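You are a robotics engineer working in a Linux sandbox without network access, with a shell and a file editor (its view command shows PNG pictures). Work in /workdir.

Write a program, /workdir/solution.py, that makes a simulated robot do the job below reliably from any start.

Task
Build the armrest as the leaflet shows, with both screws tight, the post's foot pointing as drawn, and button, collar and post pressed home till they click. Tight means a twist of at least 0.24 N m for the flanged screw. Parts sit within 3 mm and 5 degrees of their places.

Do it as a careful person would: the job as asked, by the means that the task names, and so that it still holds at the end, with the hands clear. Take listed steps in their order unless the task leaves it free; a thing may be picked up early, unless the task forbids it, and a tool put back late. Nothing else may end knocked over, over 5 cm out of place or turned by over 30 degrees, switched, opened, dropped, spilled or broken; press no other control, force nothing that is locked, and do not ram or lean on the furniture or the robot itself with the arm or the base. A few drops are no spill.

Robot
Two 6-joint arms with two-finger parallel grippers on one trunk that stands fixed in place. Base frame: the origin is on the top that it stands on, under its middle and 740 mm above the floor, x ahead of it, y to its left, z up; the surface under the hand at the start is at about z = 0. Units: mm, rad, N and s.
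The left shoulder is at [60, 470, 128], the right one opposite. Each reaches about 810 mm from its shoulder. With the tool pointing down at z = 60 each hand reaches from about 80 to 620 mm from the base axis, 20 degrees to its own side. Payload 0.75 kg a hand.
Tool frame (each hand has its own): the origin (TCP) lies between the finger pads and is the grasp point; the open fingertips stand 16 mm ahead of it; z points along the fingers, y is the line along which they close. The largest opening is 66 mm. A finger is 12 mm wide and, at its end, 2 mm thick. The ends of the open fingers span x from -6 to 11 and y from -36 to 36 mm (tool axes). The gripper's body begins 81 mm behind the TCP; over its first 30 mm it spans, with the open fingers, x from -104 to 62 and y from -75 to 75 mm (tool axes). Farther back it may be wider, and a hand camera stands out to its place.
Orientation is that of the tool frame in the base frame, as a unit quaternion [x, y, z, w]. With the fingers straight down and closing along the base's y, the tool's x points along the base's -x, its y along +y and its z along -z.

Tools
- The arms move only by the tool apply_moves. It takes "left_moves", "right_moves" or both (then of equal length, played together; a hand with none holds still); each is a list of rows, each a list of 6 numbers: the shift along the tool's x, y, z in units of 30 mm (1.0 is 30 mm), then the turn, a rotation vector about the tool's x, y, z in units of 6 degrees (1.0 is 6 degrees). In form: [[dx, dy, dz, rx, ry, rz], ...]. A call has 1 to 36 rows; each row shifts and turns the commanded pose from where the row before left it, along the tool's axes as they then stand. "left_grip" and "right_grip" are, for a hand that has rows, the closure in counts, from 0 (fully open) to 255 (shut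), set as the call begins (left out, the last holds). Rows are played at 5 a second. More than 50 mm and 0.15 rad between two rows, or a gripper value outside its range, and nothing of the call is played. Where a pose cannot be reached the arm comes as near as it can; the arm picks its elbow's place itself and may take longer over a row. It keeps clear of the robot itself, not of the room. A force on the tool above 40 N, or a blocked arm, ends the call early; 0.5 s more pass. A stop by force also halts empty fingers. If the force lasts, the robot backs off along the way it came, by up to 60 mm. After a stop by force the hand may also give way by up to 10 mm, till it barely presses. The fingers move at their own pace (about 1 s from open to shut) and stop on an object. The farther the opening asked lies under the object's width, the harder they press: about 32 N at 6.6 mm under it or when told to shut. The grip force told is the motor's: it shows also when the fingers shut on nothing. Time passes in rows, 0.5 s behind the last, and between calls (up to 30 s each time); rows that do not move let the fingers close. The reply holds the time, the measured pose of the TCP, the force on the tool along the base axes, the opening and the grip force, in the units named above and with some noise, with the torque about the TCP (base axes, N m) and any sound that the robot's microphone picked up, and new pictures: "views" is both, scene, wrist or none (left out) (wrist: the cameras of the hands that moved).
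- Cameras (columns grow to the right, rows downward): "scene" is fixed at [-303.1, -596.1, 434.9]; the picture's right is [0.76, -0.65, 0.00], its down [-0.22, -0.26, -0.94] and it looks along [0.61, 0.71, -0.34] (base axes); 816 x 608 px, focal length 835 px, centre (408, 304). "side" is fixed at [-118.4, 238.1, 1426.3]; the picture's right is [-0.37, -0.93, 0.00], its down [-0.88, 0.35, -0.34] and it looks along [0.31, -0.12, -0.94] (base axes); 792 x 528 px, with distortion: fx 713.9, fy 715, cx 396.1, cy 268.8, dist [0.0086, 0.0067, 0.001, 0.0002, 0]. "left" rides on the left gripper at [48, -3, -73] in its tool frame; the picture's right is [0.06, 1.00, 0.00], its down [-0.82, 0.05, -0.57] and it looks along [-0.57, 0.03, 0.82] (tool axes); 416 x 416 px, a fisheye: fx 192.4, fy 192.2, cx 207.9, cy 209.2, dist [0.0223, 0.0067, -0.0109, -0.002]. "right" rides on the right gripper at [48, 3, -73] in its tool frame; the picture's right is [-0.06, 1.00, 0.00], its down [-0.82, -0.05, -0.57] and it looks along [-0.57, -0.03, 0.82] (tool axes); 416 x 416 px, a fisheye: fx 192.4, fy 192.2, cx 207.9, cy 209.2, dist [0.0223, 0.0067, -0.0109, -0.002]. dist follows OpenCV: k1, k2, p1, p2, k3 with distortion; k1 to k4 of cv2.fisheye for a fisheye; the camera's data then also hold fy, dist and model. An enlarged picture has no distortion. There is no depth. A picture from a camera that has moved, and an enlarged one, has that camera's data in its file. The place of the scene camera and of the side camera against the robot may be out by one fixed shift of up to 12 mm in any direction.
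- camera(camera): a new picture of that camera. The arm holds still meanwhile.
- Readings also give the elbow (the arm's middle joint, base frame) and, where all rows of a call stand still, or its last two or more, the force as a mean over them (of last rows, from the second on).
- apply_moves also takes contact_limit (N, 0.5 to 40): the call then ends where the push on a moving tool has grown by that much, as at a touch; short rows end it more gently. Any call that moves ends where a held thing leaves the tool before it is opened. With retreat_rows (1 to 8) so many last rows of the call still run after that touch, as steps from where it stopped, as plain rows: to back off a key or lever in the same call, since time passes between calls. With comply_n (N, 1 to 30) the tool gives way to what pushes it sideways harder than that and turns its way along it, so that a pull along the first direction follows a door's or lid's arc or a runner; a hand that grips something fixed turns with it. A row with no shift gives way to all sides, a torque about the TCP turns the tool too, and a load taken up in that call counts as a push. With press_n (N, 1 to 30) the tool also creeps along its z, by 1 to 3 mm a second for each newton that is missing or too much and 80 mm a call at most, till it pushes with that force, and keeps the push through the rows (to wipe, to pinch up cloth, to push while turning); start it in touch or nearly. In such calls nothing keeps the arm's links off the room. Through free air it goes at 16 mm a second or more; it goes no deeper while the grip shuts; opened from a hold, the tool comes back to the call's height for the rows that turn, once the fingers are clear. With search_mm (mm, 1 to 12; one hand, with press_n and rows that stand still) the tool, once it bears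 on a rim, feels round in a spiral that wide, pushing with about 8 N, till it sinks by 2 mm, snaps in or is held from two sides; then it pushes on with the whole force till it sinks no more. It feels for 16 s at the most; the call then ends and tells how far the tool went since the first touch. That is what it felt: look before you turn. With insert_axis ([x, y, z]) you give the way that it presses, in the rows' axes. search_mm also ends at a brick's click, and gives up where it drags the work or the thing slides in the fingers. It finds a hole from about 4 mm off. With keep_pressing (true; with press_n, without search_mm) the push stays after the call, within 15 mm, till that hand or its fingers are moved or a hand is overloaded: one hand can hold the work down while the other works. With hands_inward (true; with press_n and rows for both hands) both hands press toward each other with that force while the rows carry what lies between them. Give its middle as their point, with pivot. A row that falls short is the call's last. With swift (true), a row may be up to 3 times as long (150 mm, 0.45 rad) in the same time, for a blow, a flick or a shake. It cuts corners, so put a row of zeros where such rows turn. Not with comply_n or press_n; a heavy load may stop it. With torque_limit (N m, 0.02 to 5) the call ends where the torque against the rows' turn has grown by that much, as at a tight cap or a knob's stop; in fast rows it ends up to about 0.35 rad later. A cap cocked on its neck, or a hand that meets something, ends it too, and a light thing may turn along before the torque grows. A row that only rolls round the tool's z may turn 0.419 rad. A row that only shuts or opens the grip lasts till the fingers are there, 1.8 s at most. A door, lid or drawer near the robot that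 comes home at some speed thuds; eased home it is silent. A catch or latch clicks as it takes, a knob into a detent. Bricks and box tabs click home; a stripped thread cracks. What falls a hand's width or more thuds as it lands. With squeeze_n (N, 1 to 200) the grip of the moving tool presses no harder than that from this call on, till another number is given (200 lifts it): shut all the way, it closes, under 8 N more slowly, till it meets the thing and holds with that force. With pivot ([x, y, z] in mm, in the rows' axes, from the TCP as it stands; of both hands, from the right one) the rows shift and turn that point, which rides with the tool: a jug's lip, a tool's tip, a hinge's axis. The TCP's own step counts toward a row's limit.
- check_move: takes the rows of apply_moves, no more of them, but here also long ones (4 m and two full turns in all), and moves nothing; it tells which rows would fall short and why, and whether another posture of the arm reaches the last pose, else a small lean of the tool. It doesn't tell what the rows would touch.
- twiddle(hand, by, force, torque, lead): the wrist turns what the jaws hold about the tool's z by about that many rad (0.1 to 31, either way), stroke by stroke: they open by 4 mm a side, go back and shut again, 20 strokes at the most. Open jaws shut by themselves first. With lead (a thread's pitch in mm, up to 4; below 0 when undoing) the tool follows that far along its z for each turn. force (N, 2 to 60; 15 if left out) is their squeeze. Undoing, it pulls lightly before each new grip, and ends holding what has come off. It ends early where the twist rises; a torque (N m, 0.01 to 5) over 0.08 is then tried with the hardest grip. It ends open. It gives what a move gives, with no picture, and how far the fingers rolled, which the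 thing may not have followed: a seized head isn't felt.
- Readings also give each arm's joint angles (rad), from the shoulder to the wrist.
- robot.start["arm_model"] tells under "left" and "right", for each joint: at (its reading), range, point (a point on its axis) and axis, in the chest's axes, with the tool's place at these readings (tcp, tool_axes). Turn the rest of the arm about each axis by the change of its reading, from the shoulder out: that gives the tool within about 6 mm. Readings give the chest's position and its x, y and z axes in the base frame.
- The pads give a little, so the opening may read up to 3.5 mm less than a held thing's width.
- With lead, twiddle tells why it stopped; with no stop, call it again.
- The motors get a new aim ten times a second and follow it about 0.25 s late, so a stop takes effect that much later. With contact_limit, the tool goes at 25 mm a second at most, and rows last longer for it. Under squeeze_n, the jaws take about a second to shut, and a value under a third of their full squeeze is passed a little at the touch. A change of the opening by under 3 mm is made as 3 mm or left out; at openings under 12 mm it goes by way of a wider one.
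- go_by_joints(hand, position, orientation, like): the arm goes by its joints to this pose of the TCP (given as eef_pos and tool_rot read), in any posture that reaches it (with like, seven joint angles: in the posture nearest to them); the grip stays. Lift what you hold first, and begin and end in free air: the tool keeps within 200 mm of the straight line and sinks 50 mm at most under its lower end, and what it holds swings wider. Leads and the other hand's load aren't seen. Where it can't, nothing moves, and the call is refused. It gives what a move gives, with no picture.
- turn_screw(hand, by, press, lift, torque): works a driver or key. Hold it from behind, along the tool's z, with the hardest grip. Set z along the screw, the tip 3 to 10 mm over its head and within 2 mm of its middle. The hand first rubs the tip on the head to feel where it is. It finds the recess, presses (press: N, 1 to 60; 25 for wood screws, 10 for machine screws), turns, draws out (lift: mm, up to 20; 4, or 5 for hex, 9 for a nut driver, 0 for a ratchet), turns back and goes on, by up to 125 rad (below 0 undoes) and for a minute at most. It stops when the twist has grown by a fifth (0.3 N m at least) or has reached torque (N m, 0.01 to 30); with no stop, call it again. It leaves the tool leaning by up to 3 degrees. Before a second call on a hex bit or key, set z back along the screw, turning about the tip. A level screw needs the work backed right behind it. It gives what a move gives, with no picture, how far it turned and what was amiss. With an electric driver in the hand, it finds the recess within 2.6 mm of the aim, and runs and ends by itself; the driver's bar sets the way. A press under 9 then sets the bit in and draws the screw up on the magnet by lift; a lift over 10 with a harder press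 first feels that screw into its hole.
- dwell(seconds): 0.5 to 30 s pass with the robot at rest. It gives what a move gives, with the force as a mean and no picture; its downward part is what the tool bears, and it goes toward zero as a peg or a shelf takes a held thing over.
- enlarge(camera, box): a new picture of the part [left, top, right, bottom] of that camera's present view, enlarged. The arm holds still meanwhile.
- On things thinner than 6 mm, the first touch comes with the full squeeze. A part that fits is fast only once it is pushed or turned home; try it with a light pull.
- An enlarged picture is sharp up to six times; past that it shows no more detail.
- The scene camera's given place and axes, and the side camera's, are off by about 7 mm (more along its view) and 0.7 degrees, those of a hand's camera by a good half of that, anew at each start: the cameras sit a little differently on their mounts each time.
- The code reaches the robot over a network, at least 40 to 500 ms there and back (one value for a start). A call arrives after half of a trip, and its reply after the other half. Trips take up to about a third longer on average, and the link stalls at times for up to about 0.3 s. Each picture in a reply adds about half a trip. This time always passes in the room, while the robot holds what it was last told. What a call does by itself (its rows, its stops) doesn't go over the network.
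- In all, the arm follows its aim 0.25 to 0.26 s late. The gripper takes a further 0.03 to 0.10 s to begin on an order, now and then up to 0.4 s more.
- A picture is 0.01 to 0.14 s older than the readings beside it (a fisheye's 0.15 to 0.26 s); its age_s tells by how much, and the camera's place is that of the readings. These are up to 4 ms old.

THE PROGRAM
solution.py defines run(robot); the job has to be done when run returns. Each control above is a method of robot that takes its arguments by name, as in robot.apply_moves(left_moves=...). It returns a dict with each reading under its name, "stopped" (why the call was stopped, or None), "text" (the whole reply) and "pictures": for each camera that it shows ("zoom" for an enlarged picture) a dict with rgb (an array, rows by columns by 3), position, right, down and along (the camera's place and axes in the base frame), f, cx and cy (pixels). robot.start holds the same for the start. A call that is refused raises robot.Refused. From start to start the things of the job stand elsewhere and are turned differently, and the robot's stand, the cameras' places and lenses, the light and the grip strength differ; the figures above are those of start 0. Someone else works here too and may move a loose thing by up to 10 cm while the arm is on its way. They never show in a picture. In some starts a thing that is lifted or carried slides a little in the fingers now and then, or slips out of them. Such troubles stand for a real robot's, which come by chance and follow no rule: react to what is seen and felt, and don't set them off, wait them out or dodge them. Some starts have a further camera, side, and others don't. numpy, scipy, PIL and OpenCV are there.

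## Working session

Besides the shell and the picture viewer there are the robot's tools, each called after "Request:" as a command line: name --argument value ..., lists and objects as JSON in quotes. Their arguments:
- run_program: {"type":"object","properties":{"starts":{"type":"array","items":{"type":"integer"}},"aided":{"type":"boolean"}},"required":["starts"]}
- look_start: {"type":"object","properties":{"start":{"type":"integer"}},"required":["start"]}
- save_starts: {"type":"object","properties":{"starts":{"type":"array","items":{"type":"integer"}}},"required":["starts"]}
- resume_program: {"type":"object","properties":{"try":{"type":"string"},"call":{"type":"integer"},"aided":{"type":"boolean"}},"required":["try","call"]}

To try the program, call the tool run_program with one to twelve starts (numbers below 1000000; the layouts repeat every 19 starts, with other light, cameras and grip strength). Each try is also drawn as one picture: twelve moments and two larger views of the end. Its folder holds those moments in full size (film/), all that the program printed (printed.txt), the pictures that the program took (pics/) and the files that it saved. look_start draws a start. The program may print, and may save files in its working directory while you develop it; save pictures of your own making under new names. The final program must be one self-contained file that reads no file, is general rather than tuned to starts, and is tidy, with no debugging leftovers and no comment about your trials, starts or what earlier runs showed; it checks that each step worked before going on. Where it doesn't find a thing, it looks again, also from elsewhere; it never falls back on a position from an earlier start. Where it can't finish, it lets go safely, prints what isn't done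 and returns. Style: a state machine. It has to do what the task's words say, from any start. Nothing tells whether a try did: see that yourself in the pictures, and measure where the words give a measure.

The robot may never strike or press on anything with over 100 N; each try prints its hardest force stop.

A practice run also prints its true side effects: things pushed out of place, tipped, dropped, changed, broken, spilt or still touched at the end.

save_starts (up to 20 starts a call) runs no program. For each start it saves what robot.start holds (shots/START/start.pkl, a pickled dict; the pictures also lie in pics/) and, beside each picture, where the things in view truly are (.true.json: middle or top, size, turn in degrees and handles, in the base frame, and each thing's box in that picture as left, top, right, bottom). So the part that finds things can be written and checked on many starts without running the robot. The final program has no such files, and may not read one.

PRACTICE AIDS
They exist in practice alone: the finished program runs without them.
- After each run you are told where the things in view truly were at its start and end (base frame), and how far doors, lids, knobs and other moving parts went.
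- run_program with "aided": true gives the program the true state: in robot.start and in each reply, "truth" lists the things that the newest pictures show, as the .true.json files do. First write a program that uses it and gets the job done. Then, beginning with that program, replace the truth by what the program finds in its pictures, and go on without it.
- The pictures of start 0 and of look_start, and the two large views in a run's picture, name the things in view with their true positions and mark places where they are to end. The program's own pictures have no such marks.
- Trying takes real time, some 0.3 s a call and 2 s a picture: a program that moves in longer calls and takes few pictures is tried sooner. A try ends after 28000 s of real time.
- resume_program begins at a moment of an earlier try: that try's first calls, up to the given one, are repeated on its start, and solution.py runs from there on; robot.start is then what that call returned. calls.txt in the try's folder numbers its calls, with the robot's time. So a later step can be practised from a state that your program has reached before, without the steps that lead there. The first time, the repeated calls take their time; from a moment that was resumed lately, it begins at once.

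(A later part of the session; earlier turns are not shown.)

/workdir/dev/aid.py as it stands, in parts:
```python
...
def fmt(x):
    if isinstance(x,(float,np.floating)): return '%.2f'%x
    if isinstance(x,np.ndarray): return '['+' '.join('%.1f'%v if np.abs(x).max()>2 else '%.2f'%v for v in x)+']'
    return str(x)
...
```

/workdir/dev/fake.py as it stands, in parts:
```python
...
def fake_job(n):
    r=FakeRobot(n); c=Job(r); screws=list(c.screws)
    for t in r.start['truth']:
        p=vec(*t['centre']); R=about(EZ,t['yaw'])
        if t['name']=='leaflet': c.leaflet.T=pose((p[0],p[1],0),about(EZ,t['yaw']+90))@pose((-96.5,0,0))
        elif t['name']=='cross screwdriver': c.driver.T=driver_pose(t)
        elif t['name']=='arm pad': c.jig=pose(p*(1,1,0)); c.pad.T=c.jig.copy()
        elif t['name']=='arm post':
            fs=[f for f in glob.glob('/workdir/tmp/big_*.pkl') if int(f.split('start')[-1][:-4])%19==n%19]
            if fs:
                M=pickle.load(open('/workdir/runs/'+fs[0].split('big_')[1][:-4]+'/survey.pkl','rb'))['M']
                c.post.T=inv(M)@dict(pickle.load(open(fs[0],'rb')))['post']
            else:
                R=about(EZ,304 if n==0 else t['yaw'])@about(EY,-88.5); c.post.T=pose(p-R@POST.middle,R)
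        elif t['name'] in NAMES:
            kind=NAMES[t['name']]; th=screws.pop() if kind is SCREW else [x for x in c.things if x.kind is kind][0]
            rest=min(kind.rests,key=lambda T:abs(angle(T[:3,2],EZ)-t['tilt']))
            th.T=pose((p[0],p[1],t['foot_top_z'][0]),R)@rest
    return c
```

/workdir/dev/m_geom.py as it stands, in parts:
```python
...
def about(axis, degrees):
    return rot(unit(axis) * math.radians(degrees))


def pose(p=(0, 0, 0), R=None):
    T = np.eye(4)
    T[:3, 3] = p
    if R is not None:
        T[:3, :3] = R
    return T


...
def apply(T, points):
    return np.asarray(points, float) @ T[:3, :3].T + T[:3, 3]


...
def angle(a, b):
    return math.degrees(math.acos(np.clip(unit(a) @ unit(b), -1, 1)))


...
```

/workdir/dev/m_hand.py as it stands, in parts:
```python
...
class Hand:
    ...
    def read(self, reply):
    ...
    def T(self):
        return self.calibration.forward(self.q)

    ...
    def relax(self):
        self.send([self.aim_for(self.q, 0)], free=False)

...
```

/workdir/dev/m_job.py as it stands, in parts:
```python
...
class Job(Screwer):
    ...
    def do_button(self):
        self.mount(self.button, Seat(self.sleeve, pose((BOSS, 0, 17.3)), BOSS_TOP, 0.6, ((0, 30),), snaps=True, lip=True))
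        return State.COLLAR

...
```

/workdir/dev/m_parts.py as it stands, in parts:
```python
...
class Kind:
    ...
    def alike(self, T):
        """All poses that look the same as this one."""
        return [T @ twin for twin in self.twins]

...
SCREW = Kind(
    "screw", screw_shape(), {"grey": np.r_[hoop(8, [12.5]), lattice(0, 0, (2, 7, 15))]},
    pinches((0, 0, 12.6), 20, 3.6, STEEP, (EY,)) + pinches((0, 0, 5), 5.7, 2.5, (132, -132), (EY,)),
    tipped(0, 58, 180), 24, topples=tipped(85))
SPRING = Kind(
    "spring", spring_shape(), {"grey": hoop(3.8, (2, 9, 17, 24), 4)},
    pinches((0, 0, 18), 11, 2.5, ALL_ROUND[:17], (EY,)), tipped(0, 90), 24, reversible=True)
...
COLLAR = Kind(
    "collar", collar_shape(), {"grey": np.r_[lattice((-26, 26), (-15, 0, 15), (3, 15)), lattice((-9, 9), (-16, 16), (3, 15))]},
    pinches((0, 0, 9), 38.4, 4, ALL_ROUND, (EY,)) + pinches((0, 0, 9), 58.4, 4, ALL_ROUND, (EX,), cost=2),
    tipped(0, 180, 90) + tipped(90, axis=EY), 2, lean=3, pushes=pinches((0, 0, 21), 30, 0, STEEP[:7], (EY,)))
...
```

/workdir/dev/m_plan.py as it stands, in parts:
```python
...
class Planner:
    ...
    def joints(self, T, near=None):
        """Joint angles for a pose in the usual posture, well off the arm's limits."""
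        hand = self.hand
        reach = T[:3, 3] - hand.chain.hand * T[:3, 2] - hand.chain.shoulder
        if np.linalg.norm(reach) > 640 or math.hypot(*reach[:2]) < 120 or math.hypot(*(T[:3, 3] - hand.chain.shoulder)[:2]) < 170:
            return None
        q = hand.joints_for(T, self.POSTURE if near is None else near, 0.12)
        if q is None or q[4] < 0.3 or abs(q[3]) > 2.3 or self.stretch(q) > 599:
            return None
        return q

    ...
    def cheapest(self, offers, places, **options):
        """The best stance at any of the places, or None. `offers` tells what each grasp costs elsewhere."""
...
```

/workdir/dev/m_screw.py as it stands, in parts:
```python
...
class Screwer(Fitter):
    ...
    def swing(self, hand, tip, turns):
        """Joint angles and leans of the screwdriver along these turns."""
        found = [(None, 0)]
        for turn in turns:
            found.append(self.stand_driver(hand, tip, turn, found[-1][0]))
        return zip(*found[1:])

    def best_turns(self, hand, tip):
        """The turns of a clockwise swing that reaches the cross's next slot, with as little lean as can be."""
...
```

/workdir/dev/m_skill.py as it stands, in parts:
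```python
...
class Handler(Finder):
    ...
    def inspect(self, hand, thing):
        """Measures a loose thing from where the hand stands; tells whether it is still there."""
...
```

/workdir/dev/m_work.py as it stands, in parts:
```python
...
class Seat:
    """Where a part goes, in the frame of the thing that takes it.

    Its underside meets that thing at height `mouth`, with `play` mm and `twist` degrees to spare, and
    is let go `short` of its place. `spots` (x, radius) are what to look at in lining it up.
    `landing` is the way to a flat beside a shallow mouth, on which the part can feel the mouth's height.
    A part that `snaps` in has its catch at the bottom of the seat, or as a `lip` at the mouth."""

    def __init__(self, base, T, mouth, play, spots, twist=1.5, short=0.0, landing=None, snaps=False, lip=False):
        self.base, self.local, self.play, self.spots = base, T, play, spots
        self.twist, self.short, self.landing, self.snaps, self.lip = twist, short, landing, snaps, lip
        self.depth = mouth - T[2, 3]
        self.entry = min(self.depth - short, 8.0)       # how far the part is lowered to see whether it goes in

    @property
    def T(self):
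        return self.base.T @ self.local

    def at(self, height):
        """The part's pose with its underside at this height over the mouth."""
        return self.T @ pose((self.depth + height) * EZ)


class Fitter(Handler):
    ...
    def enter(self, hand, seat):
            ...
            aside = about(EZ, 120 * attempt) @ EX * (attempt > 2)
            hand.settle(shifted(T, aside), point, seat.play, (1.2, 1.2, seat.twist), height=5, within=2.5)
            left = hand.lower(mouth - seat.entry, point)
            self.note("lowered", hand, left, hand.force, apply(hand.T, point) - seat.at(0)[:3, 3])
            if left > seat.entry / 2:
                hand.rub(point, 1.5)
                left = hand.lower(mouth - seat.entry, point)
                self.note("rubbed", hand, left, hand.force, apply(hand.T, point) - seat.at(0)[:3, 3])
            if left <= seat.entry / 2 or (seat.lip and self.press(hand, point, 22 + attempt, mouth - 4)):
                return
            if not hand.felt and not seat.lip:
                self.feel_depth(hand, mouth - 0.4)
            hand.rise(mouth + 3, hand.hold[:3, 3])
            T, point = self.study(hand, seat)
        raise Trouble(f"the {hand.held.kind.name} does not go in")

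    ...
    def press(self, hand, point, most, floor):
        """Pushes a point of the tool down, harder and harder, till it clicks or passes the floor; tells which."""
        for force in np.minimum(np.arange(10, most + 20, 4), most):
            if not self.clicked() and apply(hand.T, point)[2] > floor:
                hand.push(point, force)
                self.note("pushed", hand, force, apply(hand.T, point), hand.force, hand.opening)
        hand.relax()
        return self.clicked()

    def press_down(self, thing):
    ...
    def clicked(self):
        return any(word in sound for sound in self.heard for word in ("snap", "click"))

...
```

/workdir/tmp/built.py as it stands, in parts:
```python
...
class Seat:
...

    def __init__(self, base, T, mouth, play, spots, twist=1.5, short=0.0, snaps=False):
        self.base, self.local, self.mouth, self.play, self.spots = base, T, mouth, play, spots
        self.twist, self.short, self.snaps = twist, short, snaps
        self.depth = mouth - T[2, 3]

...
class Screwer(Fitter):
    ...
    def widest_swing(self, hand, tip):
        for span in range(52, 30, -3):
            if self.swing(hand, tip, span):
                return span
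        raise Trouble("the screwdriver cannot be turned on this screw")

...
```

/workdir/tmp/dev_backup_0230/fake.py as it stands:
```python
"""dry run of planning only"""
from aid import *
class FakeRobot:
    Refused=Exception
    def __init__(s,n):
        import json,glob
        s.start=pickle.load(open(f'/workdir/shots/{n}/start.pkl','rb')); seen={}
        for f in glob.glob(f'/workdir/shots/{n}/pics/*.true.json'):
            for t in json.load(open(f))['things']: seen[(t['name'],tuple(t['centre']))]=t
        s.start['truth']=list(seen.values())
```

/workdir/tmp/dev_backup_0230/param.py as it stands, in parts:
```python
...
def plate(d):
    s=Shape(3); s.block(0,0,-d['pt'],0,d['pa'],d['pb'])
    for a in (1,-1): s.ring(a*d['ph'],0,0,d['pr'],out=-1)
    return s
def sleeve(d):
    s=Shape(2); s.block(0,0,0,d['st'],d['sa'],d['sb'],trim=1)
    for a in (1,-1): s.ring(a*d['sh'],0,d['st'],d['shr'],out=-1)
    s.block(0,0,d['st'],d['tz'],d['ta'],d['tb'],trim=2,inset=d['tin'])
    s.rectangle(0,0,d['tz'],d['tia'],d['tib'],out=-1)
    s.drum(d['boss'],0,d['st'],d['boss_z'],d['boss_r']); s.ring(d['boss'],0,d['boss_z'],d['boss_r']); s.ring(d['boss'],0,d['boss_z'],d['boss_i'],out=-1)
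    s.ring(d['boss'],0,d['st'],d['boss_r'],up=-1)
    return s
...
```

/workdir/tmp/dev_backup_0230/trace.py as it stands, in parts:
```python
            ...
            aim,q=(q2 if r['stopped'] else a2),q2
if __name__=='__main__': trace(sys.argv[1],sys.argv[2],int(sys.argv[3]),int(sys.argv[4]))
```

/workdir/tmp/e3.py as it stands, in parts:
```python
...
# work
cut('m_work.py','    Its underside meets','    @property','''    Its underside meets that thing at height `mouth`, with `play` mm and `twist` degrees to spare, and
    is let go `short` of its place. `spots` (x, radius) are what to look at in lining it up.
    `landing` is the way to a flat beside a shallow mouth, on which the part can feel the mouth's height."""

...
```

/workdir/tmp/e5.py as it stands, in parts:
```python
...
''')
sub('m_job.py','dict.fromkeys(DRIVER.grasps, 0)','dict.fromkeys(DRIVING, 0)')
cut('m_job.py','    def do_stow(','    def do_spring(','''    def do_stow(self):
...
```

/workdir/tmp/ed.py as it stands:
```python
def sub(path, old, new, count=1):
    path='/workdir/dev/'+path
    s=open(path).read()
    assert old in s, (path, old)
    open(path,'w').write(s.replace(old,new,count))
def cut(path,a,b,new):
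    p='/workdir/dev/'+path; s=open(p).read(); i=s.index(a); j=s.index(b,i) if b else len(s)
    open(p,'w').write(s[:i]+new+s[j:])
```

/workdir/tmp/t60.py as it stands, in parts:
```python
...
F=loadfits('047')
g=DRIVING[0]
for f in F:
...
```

```bash
cd /workdir
cat > tmp/e1.py <<'E'
import sys; sys.path.insert(0,'/workdir/tmp')
from ed import *
sub('m_work.py','''feel the mouth's height.
    A part that `snaps` in has its catch at the bottom of the seat, or as a `lip` at the mouth."""''','''feel the mouth's height."""''')
sub('m_work.py',', snaps=False, lip=False)',', snaps=False)')
sub('m_work.py','self.snaps, self.lip = twist, short, landing, snaps, lip','self.snaps = twist, short, landing, snaps')
sub('m_work.py',' or (seat.lip and self.press(hand, point, 22 + attempt, mouth - 4))','')
sub('m_work.py',' and not seat.lip','')
sub('m_job.py',', lip=True','')
sub('m_work.py','''till it clicks or passes the floor; tells which."""''','''till it clicks or the point passes the floor."""''')
sub('m_work.py','''        hand.relax()
        return self.clicked()
''','''        hand.relax()
''')
E
python tmp/e1.py; cat tmp/t50.py; cat dev/fake.py
```

```text
import sys; sys.path.insert(0,'/workdir/dev')
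from fake import *
class Plan(Job):
    def note(s,*a): pass
    def find_studs(s): pass
    def search(s,*a): pass
    def pick(s,thing,take): s.take=take; return True
    def shift(s,thing,p):
        s.line+=f' <{thing.kind.name[:3]} {p[0].hand.side[0]}{tl(p[0])}/{tl(p[1])} z{p[0].grasp.point[2]:.0f} to {fmt(p[1].place[:2,3].round())} tilt {angle(p[1].place[:3,2],EZ):.0f}>'
        thing.T=p[1].place
        if thing.kind is SCREW and angle(thing.T[:3,2],EZ)>70: thing.T=pose(thing.middle*(1,1,0),about(EZ,heading(thing.T[:3,2])+90))@SCREW.rests[1]
    def mount(s,thing,seat):
        t0=time.time(); leaves=s.leaves(thing,seat); offers=s.offers(leaves)
        try:
            s.fetch(thing,offers); take=s.take
            lv=leaves[take.hand][take.grasp]; s.line+=f' {thing.kind.name[:3]}:{take.hand.side[0]}{tl(take)}/{tl(lv)}({take.cost:.0f})'
        except Trouble as e: s.line+=f' {thing.kind.name[:3]}:NONE{[len(v) for v in leaves.values()]}'
        if time.time()-t0>3: s.line+='[%.0fs]'%(time.time()-t0)
        thing.T=seat.T; thing.fixed=True
tl=lambda st:'%.0f'%angle(st.T[:3,2],-EZ)
for n in range(int(sys.argv[1]),19,2):
    c=fake_job(n); c.__class__=Plan; c.line=f'{n:2d}'
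    if c.missing(): print(n,'missing',[t.kind.name for t in c.missing()]); continue
    for f in (c.do_plate,c.do_sleeve,c.do_insert,c.do_insert): f()
    h=c.hands[1]; take=c.best_take(c.driver,c.driver.T,{h:dict.fromkeys(DRIVER.grasps,0)}); c.line+=' drv:'+('%.0f'%take.cost if take else 'NONE')
    h.held,h.hold=c.driver,inv(DRIVER.grasps[0].tool)
    for sc in c.screws:
        try: c.line+=' %d'%c.widest_swing(h,apply(sc.T,(0,0,10)))
        except Trouble: c.line+=' NOSWING'
    h.held=None
    for f in (c.do_spring,c.do_button,c.do_collar,c.do_post): f()
    print(c.line,flush=True)
"""dry run of planning only"""
from aid import *
import json,glob
class FakeRobot:
    Refused=Exception
    def __init__(s,n):
        s.start=pickle.load(open(f'/workdir/shots/{n}/start.pkl','rb')); seen={}
        for f in glob.glob(f'/workdir/shots/{n}/pics/*.true.json'):
            for t in json.load(open(f))['things']: seen[(t['name'],tuple(t['centre']))]=t
        s.start['truth']=list(seen.values())
def fake_job(n):
    r=FakeRobot(n); c=Job(r); screws=list(c.screws)
    for t in r.start['truth']:
        p=vec(*t['centre']); R=about(EZ,t['yaw'])
        if t['name']=='leaflet': c.leaflet.T=pose((p[0],p[1],0),about(EZ,t['yaw']+90))@pose((-96.5,0,0))
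        elif t['name']=='cross screwdriver': c.driver.T=driver_pose(t)
        elif t['name']=='arm pad': c.jig=pose(p*(1,1,0)); c.pad.T=c.jig.copy()
        elif t['name']=='arm post':
            fs=[f for f in glob.glob('/workdir/tmp/big_*.pkl') if int(f.split('start')[-1][:-4])%19==n%19]
            if fs:
                M=pickle.load(open('/workdir/runs/'+fs[0].split('big_')[1][:-4]+'/survey.pkl','rb'))['M']
                c.post.T=inv(M)@dict(pickle.load(open(fs[0],'rb')))['post']
            else:
                R=about(EZ,304 if n==0 else t['yaw'])@about(EY,-88.5); c.post.T=pose(p-R@POST.middle,R)
        elif t['name'] in NAMES:
            kind=NAMES[t['name']]; th=screws.pop() if kind is SCREW else [x for x in c.things if x.kind is kind][0]
            rest=min(kind.rests,key=lambda T:abs(angle(T[:3,2],EZ)-t['tilt']))
            th.T=pose((p[0],p[1],t['foot_top_z'][0]),R)@rest
    return c
```

```bash
cd /workdir; python - <<'E'
s=open('tmp/t50.py').read()
s=s.replace("dict.fromkeys(DRIVER.grasps,0)","dict.fromkeys(DRIVING,0)").replace("DRIVER.grasps[0]","DRIVING[0]")
s=s.replace("""        try: c.line+=' %d'%c.widest_swing(h,apply(sc.T,(0,0,10)))""","""        try:
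            t=c.best_turns(h,apply(sc.T,(0,0,10))); c.line+=' %d..%d:%.0f'%(t[0],t[-1],max(list(c.swing(h,apply(sc.T,(0,0,10)),t))[1]))""")
s=s.replace("thing.T=p[1].place\n","thing.T=p[1].place; s.shifts=getattr(s,'shifts',0)+1\n")
open('tmp/t50.py','w').write(s)
E
(timeout 560 python tmp/t50.py 0 > tmp/p0.txt 2>&1 &); timeout 560 python tmp/t50.py 1 > tmp/p1.txt 2>&1; sleep 15; sort -n tmp/p0.txt tmp/p1.txt | cut -c1-330
```

```text
 0 pla:l0/0(2) sle:l0/0(1) scr:r0/0(2) scr:l10/10(2) drv:1 55..-50:4 65..-40:9 spr:r20/20(4) but:r10/10(1) col:r20/20(3) pos:r16/73(14)
 1 pla:l10/10(2) sle:l10/10(1) scr:r0/0(1) scr:NONE[13, 2] drv:1 55..-50:3 55..-50:6 spr:r10/10(2) but:r20/20(2) <pos l28/16 z122 to [571.0 413.0] tilt 88> col:NONE[24, 15] <pos l19/19 z95 to [132.0 236.0] tilt 88> pos:r16/73(15)
 2 pla:l10/10(4) sle:l20/20(2) scr:l10/10(2) scr:NONE[0, 13][8s] drv:1 55..-50:4 55..-50:2 spr:r10/10(1) but:r10/10(1) col:r20/20(2) <pos r3/2 z95 to [147.0 -139.0] tilt 88> pos:r16/73(13)
 3 pla:l10/10(2) sle:l10/10(1) scr:r0/0(1) scr:l0/0(2) drv:1 55..-50:5 55..-50:3 spr:r10/10(2) but:r10/10(1) col:r30/30(7) <pos l9/16 z122 to [54.0 -143.0] tilt 88> pos:r16/73(13)
 4 pla:l0/0(2) sle:l10/10(0) scr:l0/0(1) scr:r0/0(2) drv:2 80..-25:4 70..-35:5 spr:r20/20(6) but:r20/20(2) col:r10/10(1) pos:r11/73(13)
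 5 pla:l10/10(4) sle:l20/20(2) scr:r0/0(1) scr:l30/30(5) drv:1 55..-50:4 55..-50:2 spr:r10/10(2) but:r10/10(1) col:r20/20(8) pos:r15/73(13)
 6 pla:l10/10(4) sle:l20/20(2) scr:r0/0(1) scr:NONE[13, 4] drv:1 55..-50:2 55..-50:4 spr:r10/10(1) but:r10/10(1) col:r30/30(10) pos:r28/73(14)
 7 pla:l10/10(4) sle:l20/20(2) scr:l0/0(1) scr:NONE[0, 13][9s] drv:1 55..-50:2 55..-50:4 spr:r10/10(1) but:r10/10(1) col:r20/20(2) <pos r2/2 z95 to [192.0 -169.0] tilt 88> pos:r16/73(13)
 8 pla:l10/10(4) sle:l20/20(2) scr:l0/0(1) scr:r20/20(6) drv:1 55..-50:2 55..-50:4 spr:r10/10(3) but:r10/10(1) col:r20/20(2) pos:r16/73(13)
 9 pla:l0/0(3) sle:l0/0(0) scr:l0/0(1) scr:r10/10(2) drv:1 60..-45:3 60..-45:13 spr:l10/10(4) but:r20/20(2) col:l20/20(2) pos:r16/73(17)
10 pla:l10/10(4) sle:l20/20(2) scr:l0/0(1) scr:NONE[0, 13][9s] drv:1 55..-50:4 55..-50:2 <spr r0/0 z18 to [254.0 -169.0] tilt 90> spr:r15/75(15)[4s] but:r40/40(10) col:r20/20(2) <pos r11/19 z95 to [177.0 -132.0] tilt 88> pos:r16/73(13)
11 pla:l10/10(4) sle:l20/20(2) scr:l0/0(1) scr:NONE[0, 13][4s] drv:1 55..-50:4 55..-50:2 spr:r10/10(1) but:r10/10(1) col:r20/20(2) <pos r4/2 z95 to [192.0 -169.0] tilt 88> pos:r16/73(13)
12 pla:l10/10(4) sle:l20/20(2) scr:l0/0(1) scr:NONE[0, 13][4s] drv:1 55..-50:4 55..-50:2 spr:NONE[0, 12] but:r10/10(1) col:r20/20(2) pos:r16/73(16)
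13 pla:l10/10(4) sle:l20/20(2) scr:r0/0(1) scr:l20/20(5) drv:1 55..-50:2 55..-50:4 spr:r10/10(1) but:r10/10(1) <pos r13/7 z122 to [563.0 -442.0] tilt 88> col:r10/10(5) pos:r16/73(13)
14 pla:l0/0(2) sle:l10/10(0) scr:r10/10(2) scr:l20/20(5) drv:1 55..-50:4 65..-40:9 spr:r20/20(3) but:r20/20(2) col:l10/10(1) pos:r16/73(13)
15 pla:l10/10(2) sle:l10/10(1) scr:r0/0(1) scr:l20/20(4) drv:1 55..-50:3 55..-50:5 <spr l0/0 z18 to [260.0 163.0] tilt 90> <spr l0/0 z18 to [260.0 137.0] tilt 90> <spr l0/0 z18 to [260.0 137.0] tilt 90> <spr l0/0 z18 to [260.0 137.0] tilt 90> <spr l0/0 z18 to [260.0 137.0] tilt 90> <spr l0/0 z18 to [260.0 137.0] tilt 90> <spr l0
16 pla:l0/0(2) sle:l10/10(0) scr:r10/10(2) <scr r20/20 z13 to [230.0 -135.0] tilt 0> scr:l20/20(3) drv:1 65..-40:9 55..-50:4 spr:r10/10(1) but:r10/10(2) col:r20/20(5) <pos l21/19 z95 to [518.0 368.0] tilt 88> <pos l7/7 z122 to [518.0 368.0] tilt 88> <pos l7/7 z122 to [518.0 368.0] tilt 88> <pos l7/7 z122 to [518.0 368.0] tilt 88
17 pla:l0/0(2) sle:l0/0(1) scr:l0/0(1) scr:l10/10(5) drv:1 65..-40:9 55..-50:4 spr:r10/10(1) but:r10/10(1) col:r20/20(3) pos:r16/73(16)
18 pla:l10/10(4) sle:l20/20(2) scr:r0/0(1) scr:l0/0(1) drv:1 55..-50:2 55..-50:4 spr:r10/10(2) but:r10/10(1) col:r40/40(7) pos:r16/73(14)
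```

```bash
cd /workdir; cat > tmp/t64.py <<'E'
import sys; sys.path.insert(0,'/workdir/dev')
from fake import *
import m_plan,inspect,textwrap,re,collections
src=textwrap.dedent(inspect.getsource(Planner.stance)); k=[0]
def rep(m): k[0]+=1; return 'return why(%d)'%k[0]
src=re.sub(r'return None',rep,src); W=collections.Counter()
def why(i): W[i]+=1
m_plan.why=why; exec(src,m_plan.__dict__); Planner.stance=m_plan.stance
def gt(g,kind): return '%d%s'%(round(math.degrees(math.atan2(-g.tool[0,2],-g.tool[2,2]))),'' if g.cost==0 else '*')
def show(c,thing,places,**o):
    for h in c.hands:
        out=[]
        for g in thing.kind.grasps:
            W.clear(); st=Planner(c,h,thing).cheapest({g:0},places,**o)
            W.pop(1,None)
            if st or W: out.append(gt(g,thing.kind)+(':ok%.0f'%st.cost if st else ':'+''.join(map(str,sorted(W)))))
        print('  ',h.side,' '.join(out))
def built(n):
    c=fake_job(n); c.note=lambda *a:None
    c.plate.T=c.pad.T@pose(PAD_TOP*EZ,about(EZ,-90)); c.sleeve.T=c.pad.T@pose((PAD_TOP+4)*EZ,about(EZ,-90)); c.plate.fixed=c.sleeve.fixed=True
    return c
if __name__=='__main__':
    print('1 tilt 2 joints 3 arm 4 bench 5 room')
    for n in (6,1):
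        c=built(n); s=max(c.screws,key=lambda s:angle(s.T[:3,2],EZ)); print(n,'screw',fmt(s.middle),fmt(s.T[:3,2]),fmt(c.jig[:3,3]))
        show(c,s,SCREW.alike(s.T))
        for y in (-STUD,STUD):
            print(' seat',y); show(c,s,SCREW.alike(c.pad.T@pose((0,y,45.9))),lift=32,plays=c.SNUG)
    for n in (12,15,10):
        c=built(n); s=c.spring; print(n,'spring',fmt(s.middle),fmt(s.T[:3,2]),fmt(c.jig[:3,3]))
        show(c,s,SPRING.alike(s.T)); print(' seat'); show(c,s,SPRING.alike(c.sleeve.T@pose((BOSS,0,15))),lift=37,plays=c.SNUG)
    c=built(1); s=c.collar; c.post.T=None; print('collar',fmt(s.middle),fmt(s.T[:3,2]),fmt(s.T[:3,0])); show(c,s,COLLAR.alike(s.T))
    for n in (0,1,4,9,2):
        c=built(n); s=c.post; print(n,'post seat'); show(c,s,[c.sleeve.T@pose((0,0,8.5))],lift=125,plays=c.SNUG)
E
python tmp/t64.py
```

```text
1 tilt 2 joints 3 arm 4 bench 5 room
6 screw [308.0 -79.0 -3.3] [-0.84 0.12 0.53] [395.0 -15.0 0.0]
   left 0:2 10:2 -10:2 20:2 -20:2 30:24 -30:2 40:24 -40:24 48:24 -48:24 60:24 -60:24
   right 0:2 10:2 -10:2 20:2 -20:2 30:24 -30:24 40:4 -40:4 48:4 -48:4 60:4 -60:4
 seat -85.0
   left 0:2 10:2 -10:2 20:2 -20:2 30:25 -30:25 40:25 -40:25 48:25 -48:25 60:25 -60:25
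   right 0:ok1 10:ok1 -10:ok1 20:ok2 -20:ok2 30:ok3 -30:ok3 40:ok4 -40:ok4 48:ok5 -48:ok5 60:ok7 -60:ok7
 seat 85.0
   left 0:ok1 10:ok1 -10:ok1 20:ok2 -20:ok2 30:ok3 -30:ok3 40:ok4 -40:ok4 48:ok5 -48:ok5 60:ok7 -60:ok7
   right 0:2 10:2 -10:2 20:25 -20:25 30:25 -30:25 40:ok4 -40:ok5 48:ok5 -48:ok5 60:25 -60:25
1 screw [234.0 2.0 8.0] [-0.00 -0.00 -1.00] [395.0 35.0 0.0]
   left 132:235 -132:234
   right 132:235 -132:24
 seat -85.0
   left 0:2 10:2 -10:2 20:25 -20:25 30:ok4 -30:ok4 40:ok4 -40:ok4 48:ok5 -48:ok5 60:25 -60:25
   right 0:ok1 10:ok1 -10:ok1 20:ok2 -20:ok2 30:ok3 -30:ok3 40:ok4 -40:ok4 48:ok5 -48:ok5 60:ok7 -60:ok7
 seat 85.0
   left 0:ok1 10:ok1 -10:ok1 20:ok2 -20:ok2 30:ok3 -30:ok3 40:ok4 -40:ok4 48:ok5 -48:ok5 60:ok7 -60:ok7
   right 0:2 10:2 -10:2 20:2 -20:2 30:25 -30:25 40:25 -40:25 48:ok6 -48:ok6 60:25 -60:25
12 spring [475.0 32.0 4.4] [1.00 -0.00 0.00] [395.0 -15.0 0.0]
   left 30:2 -30:2 40:24 -40:24 48:24 -48:24 60:24 -60:24 75:24 -75:24 90:24 -90:24
   right 30:2 -30:2 40:24 -40:24 48:24 -48:24 60:24 -60:24 75:24 -75:24 90:24 -90:24
 seat
   left 0:2 10:2 -10:2 20:25 -20:25 30:25 -30:25 40:25 -40:25 48:25 -48:25 60:25 -60:25 75:24 -75:25 90:24 -90:24
   right 0:25 10:ok1 -10:ok1 20:ok1 -20:ok1 30:ok2 -30:ok2 40:ok4 -40:ok3 48:ok5 -48:ok5 60:ok7 -60:ok7 75:24 -75:25 90:234 -90:234
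15 spring [316.0 97.0 4.4] [-1.00 0.03 0.00] [395.0 35.0 0.0]
   left 30:2 -30:2 40:24 -40:24 48:24 -48:24 60:24 -60:24 75:24 -75:24 90:ok1 -90:ok0
   right 30:2 -30:2 40:2 -40:2 48:2 -48:2 60:2 -60:2 75:24 -75:24 90:24 -90:24
 seat
   left 0:2 10:25 -10:25 20:25 -20:25 30:25 -30:25 40:ok4 -40:25 48:ok5 -48:ok5 60:25 -60:25 75:24 -75:25 90:24 -90:24
   right 0:25 10:ok1 -10:ok1 20:ok1 -20:ok1 30:ok2 -30:ok2 40:ok4 -40:ok3 48:ok5 -48:ok5 60:ok7 -60:ok7 75:24 -75:25 90:234 -90:234
10 spring [274.0 -137.0 4.4] [0.00 1.00 0.00] [395.0 -15.0 0.0]
   left 30:2 -30:4 40:24 -40:24 48:234 -48:234 60:234 -60:234 75:24 -75:24 90:2 -90:2
   right 30:2 -30:2 40:24 -40:24 48:24 -48:24 60:234 -60:234 75:24 -75:24 90:ok0 -90:ok0
 seat
   left 0:2 10:2 -10:2 20:25 -20:25 30:25 -30:25 40:25 -40:25 48:25 -48:25 60:25 -60:25 75:24 -75:25 90:24 -90:24
   right 0:25 10:ok1 -10:ok1 20:ok1 -20:ok1 30:ok2 -30:ok2 40:ok4 -40:ok3 48:ok5 -48:ok5 60:ok7 -60:ok7 75:24 -75:ok10 90:234 -90:234
collar [487.0 -4.0 8.5] [0.00 0.00 1.00] [-0.14 0.99 0.00]
   left 0:2 10:2 -10:2 20:25 -20:25 30:25 -30:25 40:25 -40:25 48:24 -48:25 60:24 -60:24 0*:2 0*:2 0*:2 0*:2 0*:2 0*:25 0*:25 0*:25 0*:25 0*:24 0*:25 0*:24 0*:24
   right 0:2 10:2 -10:2 20:25 -20:2 30:25 -30:25 40:25 -40:25 48:24 -48:25 60:24 -60:24 0*:2 0*:2 0*:2 0*:25 0*:25 0*:25 0*:25 0*:25 0*:25 0*:24 0*:25 0*:24 0*:24
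0 post seat
   left 73:2 82:2 62:2 73*:2 62*:2 90*:2 73*:2 90*:2 73*:2 -73:ok9 -82:ok11 -62:5 -73*:ok10 -62*:ok8 -90*:5 -73*:5 -90*:4 -73*:5
   right 73:ok9 82:ok11 62:5 73*:ok10 62*:ok8 90*:5 73*:5 90*:4 73*:5 -73:2 -82:2 -62:2 -73*:2 -62*:2 -90*:2 -73*:2 -90*:2 -73*:2
1 post seat
   left 73:2 82:2 62:2 73*:2 62*:2 90*:2 73*:2 90*:2 73*:2 -73:ok9 -82:ok11 -62:5 -73*:ok10 -62*:ok8 -90*:5 -73*:5 -90*:4 -73*:5
   right 73:ok9 82:ok11 62:5 73*:ok10 62*:ok8 90*:5 73*:5 90*:4 73*:5 -73:2 -82:2 -62:2 -73*:2 -62*:2 -90*:2 -73*:2 -90*:2 -73*:2
4 post seat
   left 73:2 82:2 62:2 73*:2 62*:2 90*:2 73*:2 90*:2 73*:2 -73:ok9 -82:ok11 -62:5 -73*:ok10 -62*:ok8 -90*:2 -73*:5 -90*:2 -73*:5
   right 73:ok9 82:ok11 62:5 73*:ok10 62*:ok8 90*:5 73*:5 90*:2 73*:5 -73:2 -82:2 -62:2 -73*:2 -62*:2 -90*:2 -73*:2 -90*:2 -73*:2
9 post seat
   left 73:2 82:2 62:2 73*:2 62*:2 90*:2 73*:2 90*:2 73*:2 -73:ok9 -82:ok11 -62:5 -73*:ok10 -62*:ok8 -90*:5 -73*:5 -90*:4 -73*:5
   right 73:ok9 82:ok11 62:5 73*:ok10 62*:ok8 90*:5 73*:5 90*:4 73*:5 -73:2 -82:2 -62:2 -73*:2 -62*:2 -90*:2 -73*:2 -90*:2 -73*:2
2 post seat
   left 73:2 82:2 62:2 73*:2 62*:2 90*:2 73*:2 90*:2 73*:2 -73:ok9 -82:ok11 -62:5 -73*:ok10 -62*:ok8 -90*:5 -73*:5 -90*:4 -73*:5
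   right 73:ok9 82:ok11 62:5 73*:ok10 62*:ok8 90*:5 73*:5 90*:4 73*:5 -73:2 -82:2 -62:2 -73*:2 -62*:2 -90*:2 -73*:2 -90*:2 -73*:2
```

```bash
cd /workdir && wc -l dev/*.py && ls
```

```text
    98 dev/aid.py
    40 dev/ba2.py
    45 dev/basic.py
    29 dev/fake.py
    26 dev/fl.py
    76 dev/m_cell.py
   186 dev/m_find.py
   104 dev/m_geom.py
   409 dev/m_hand.py
   156 dev/m_job.py
    83 dev/m_kin.py
    76 dev/m_move.py
   145 dev/m_parts.py
   199 dev/m_plan.py
   165 dev/m_screw.py
   214 dev/m_shapes.py
   237 dev/m_skill.py
   136 dev/m_stock.py
   400 dev/m_vision.py
   178 dev/m_work.py
    31 dev/mover.py
    73 dev/param.py
    29 dev/sv.py
    23 dev/trace.py
    36 dev/util.py
  3194 total
build.py
dev
pics
runs
shots
solution.py
start0
tmp
tools_montage.py
```

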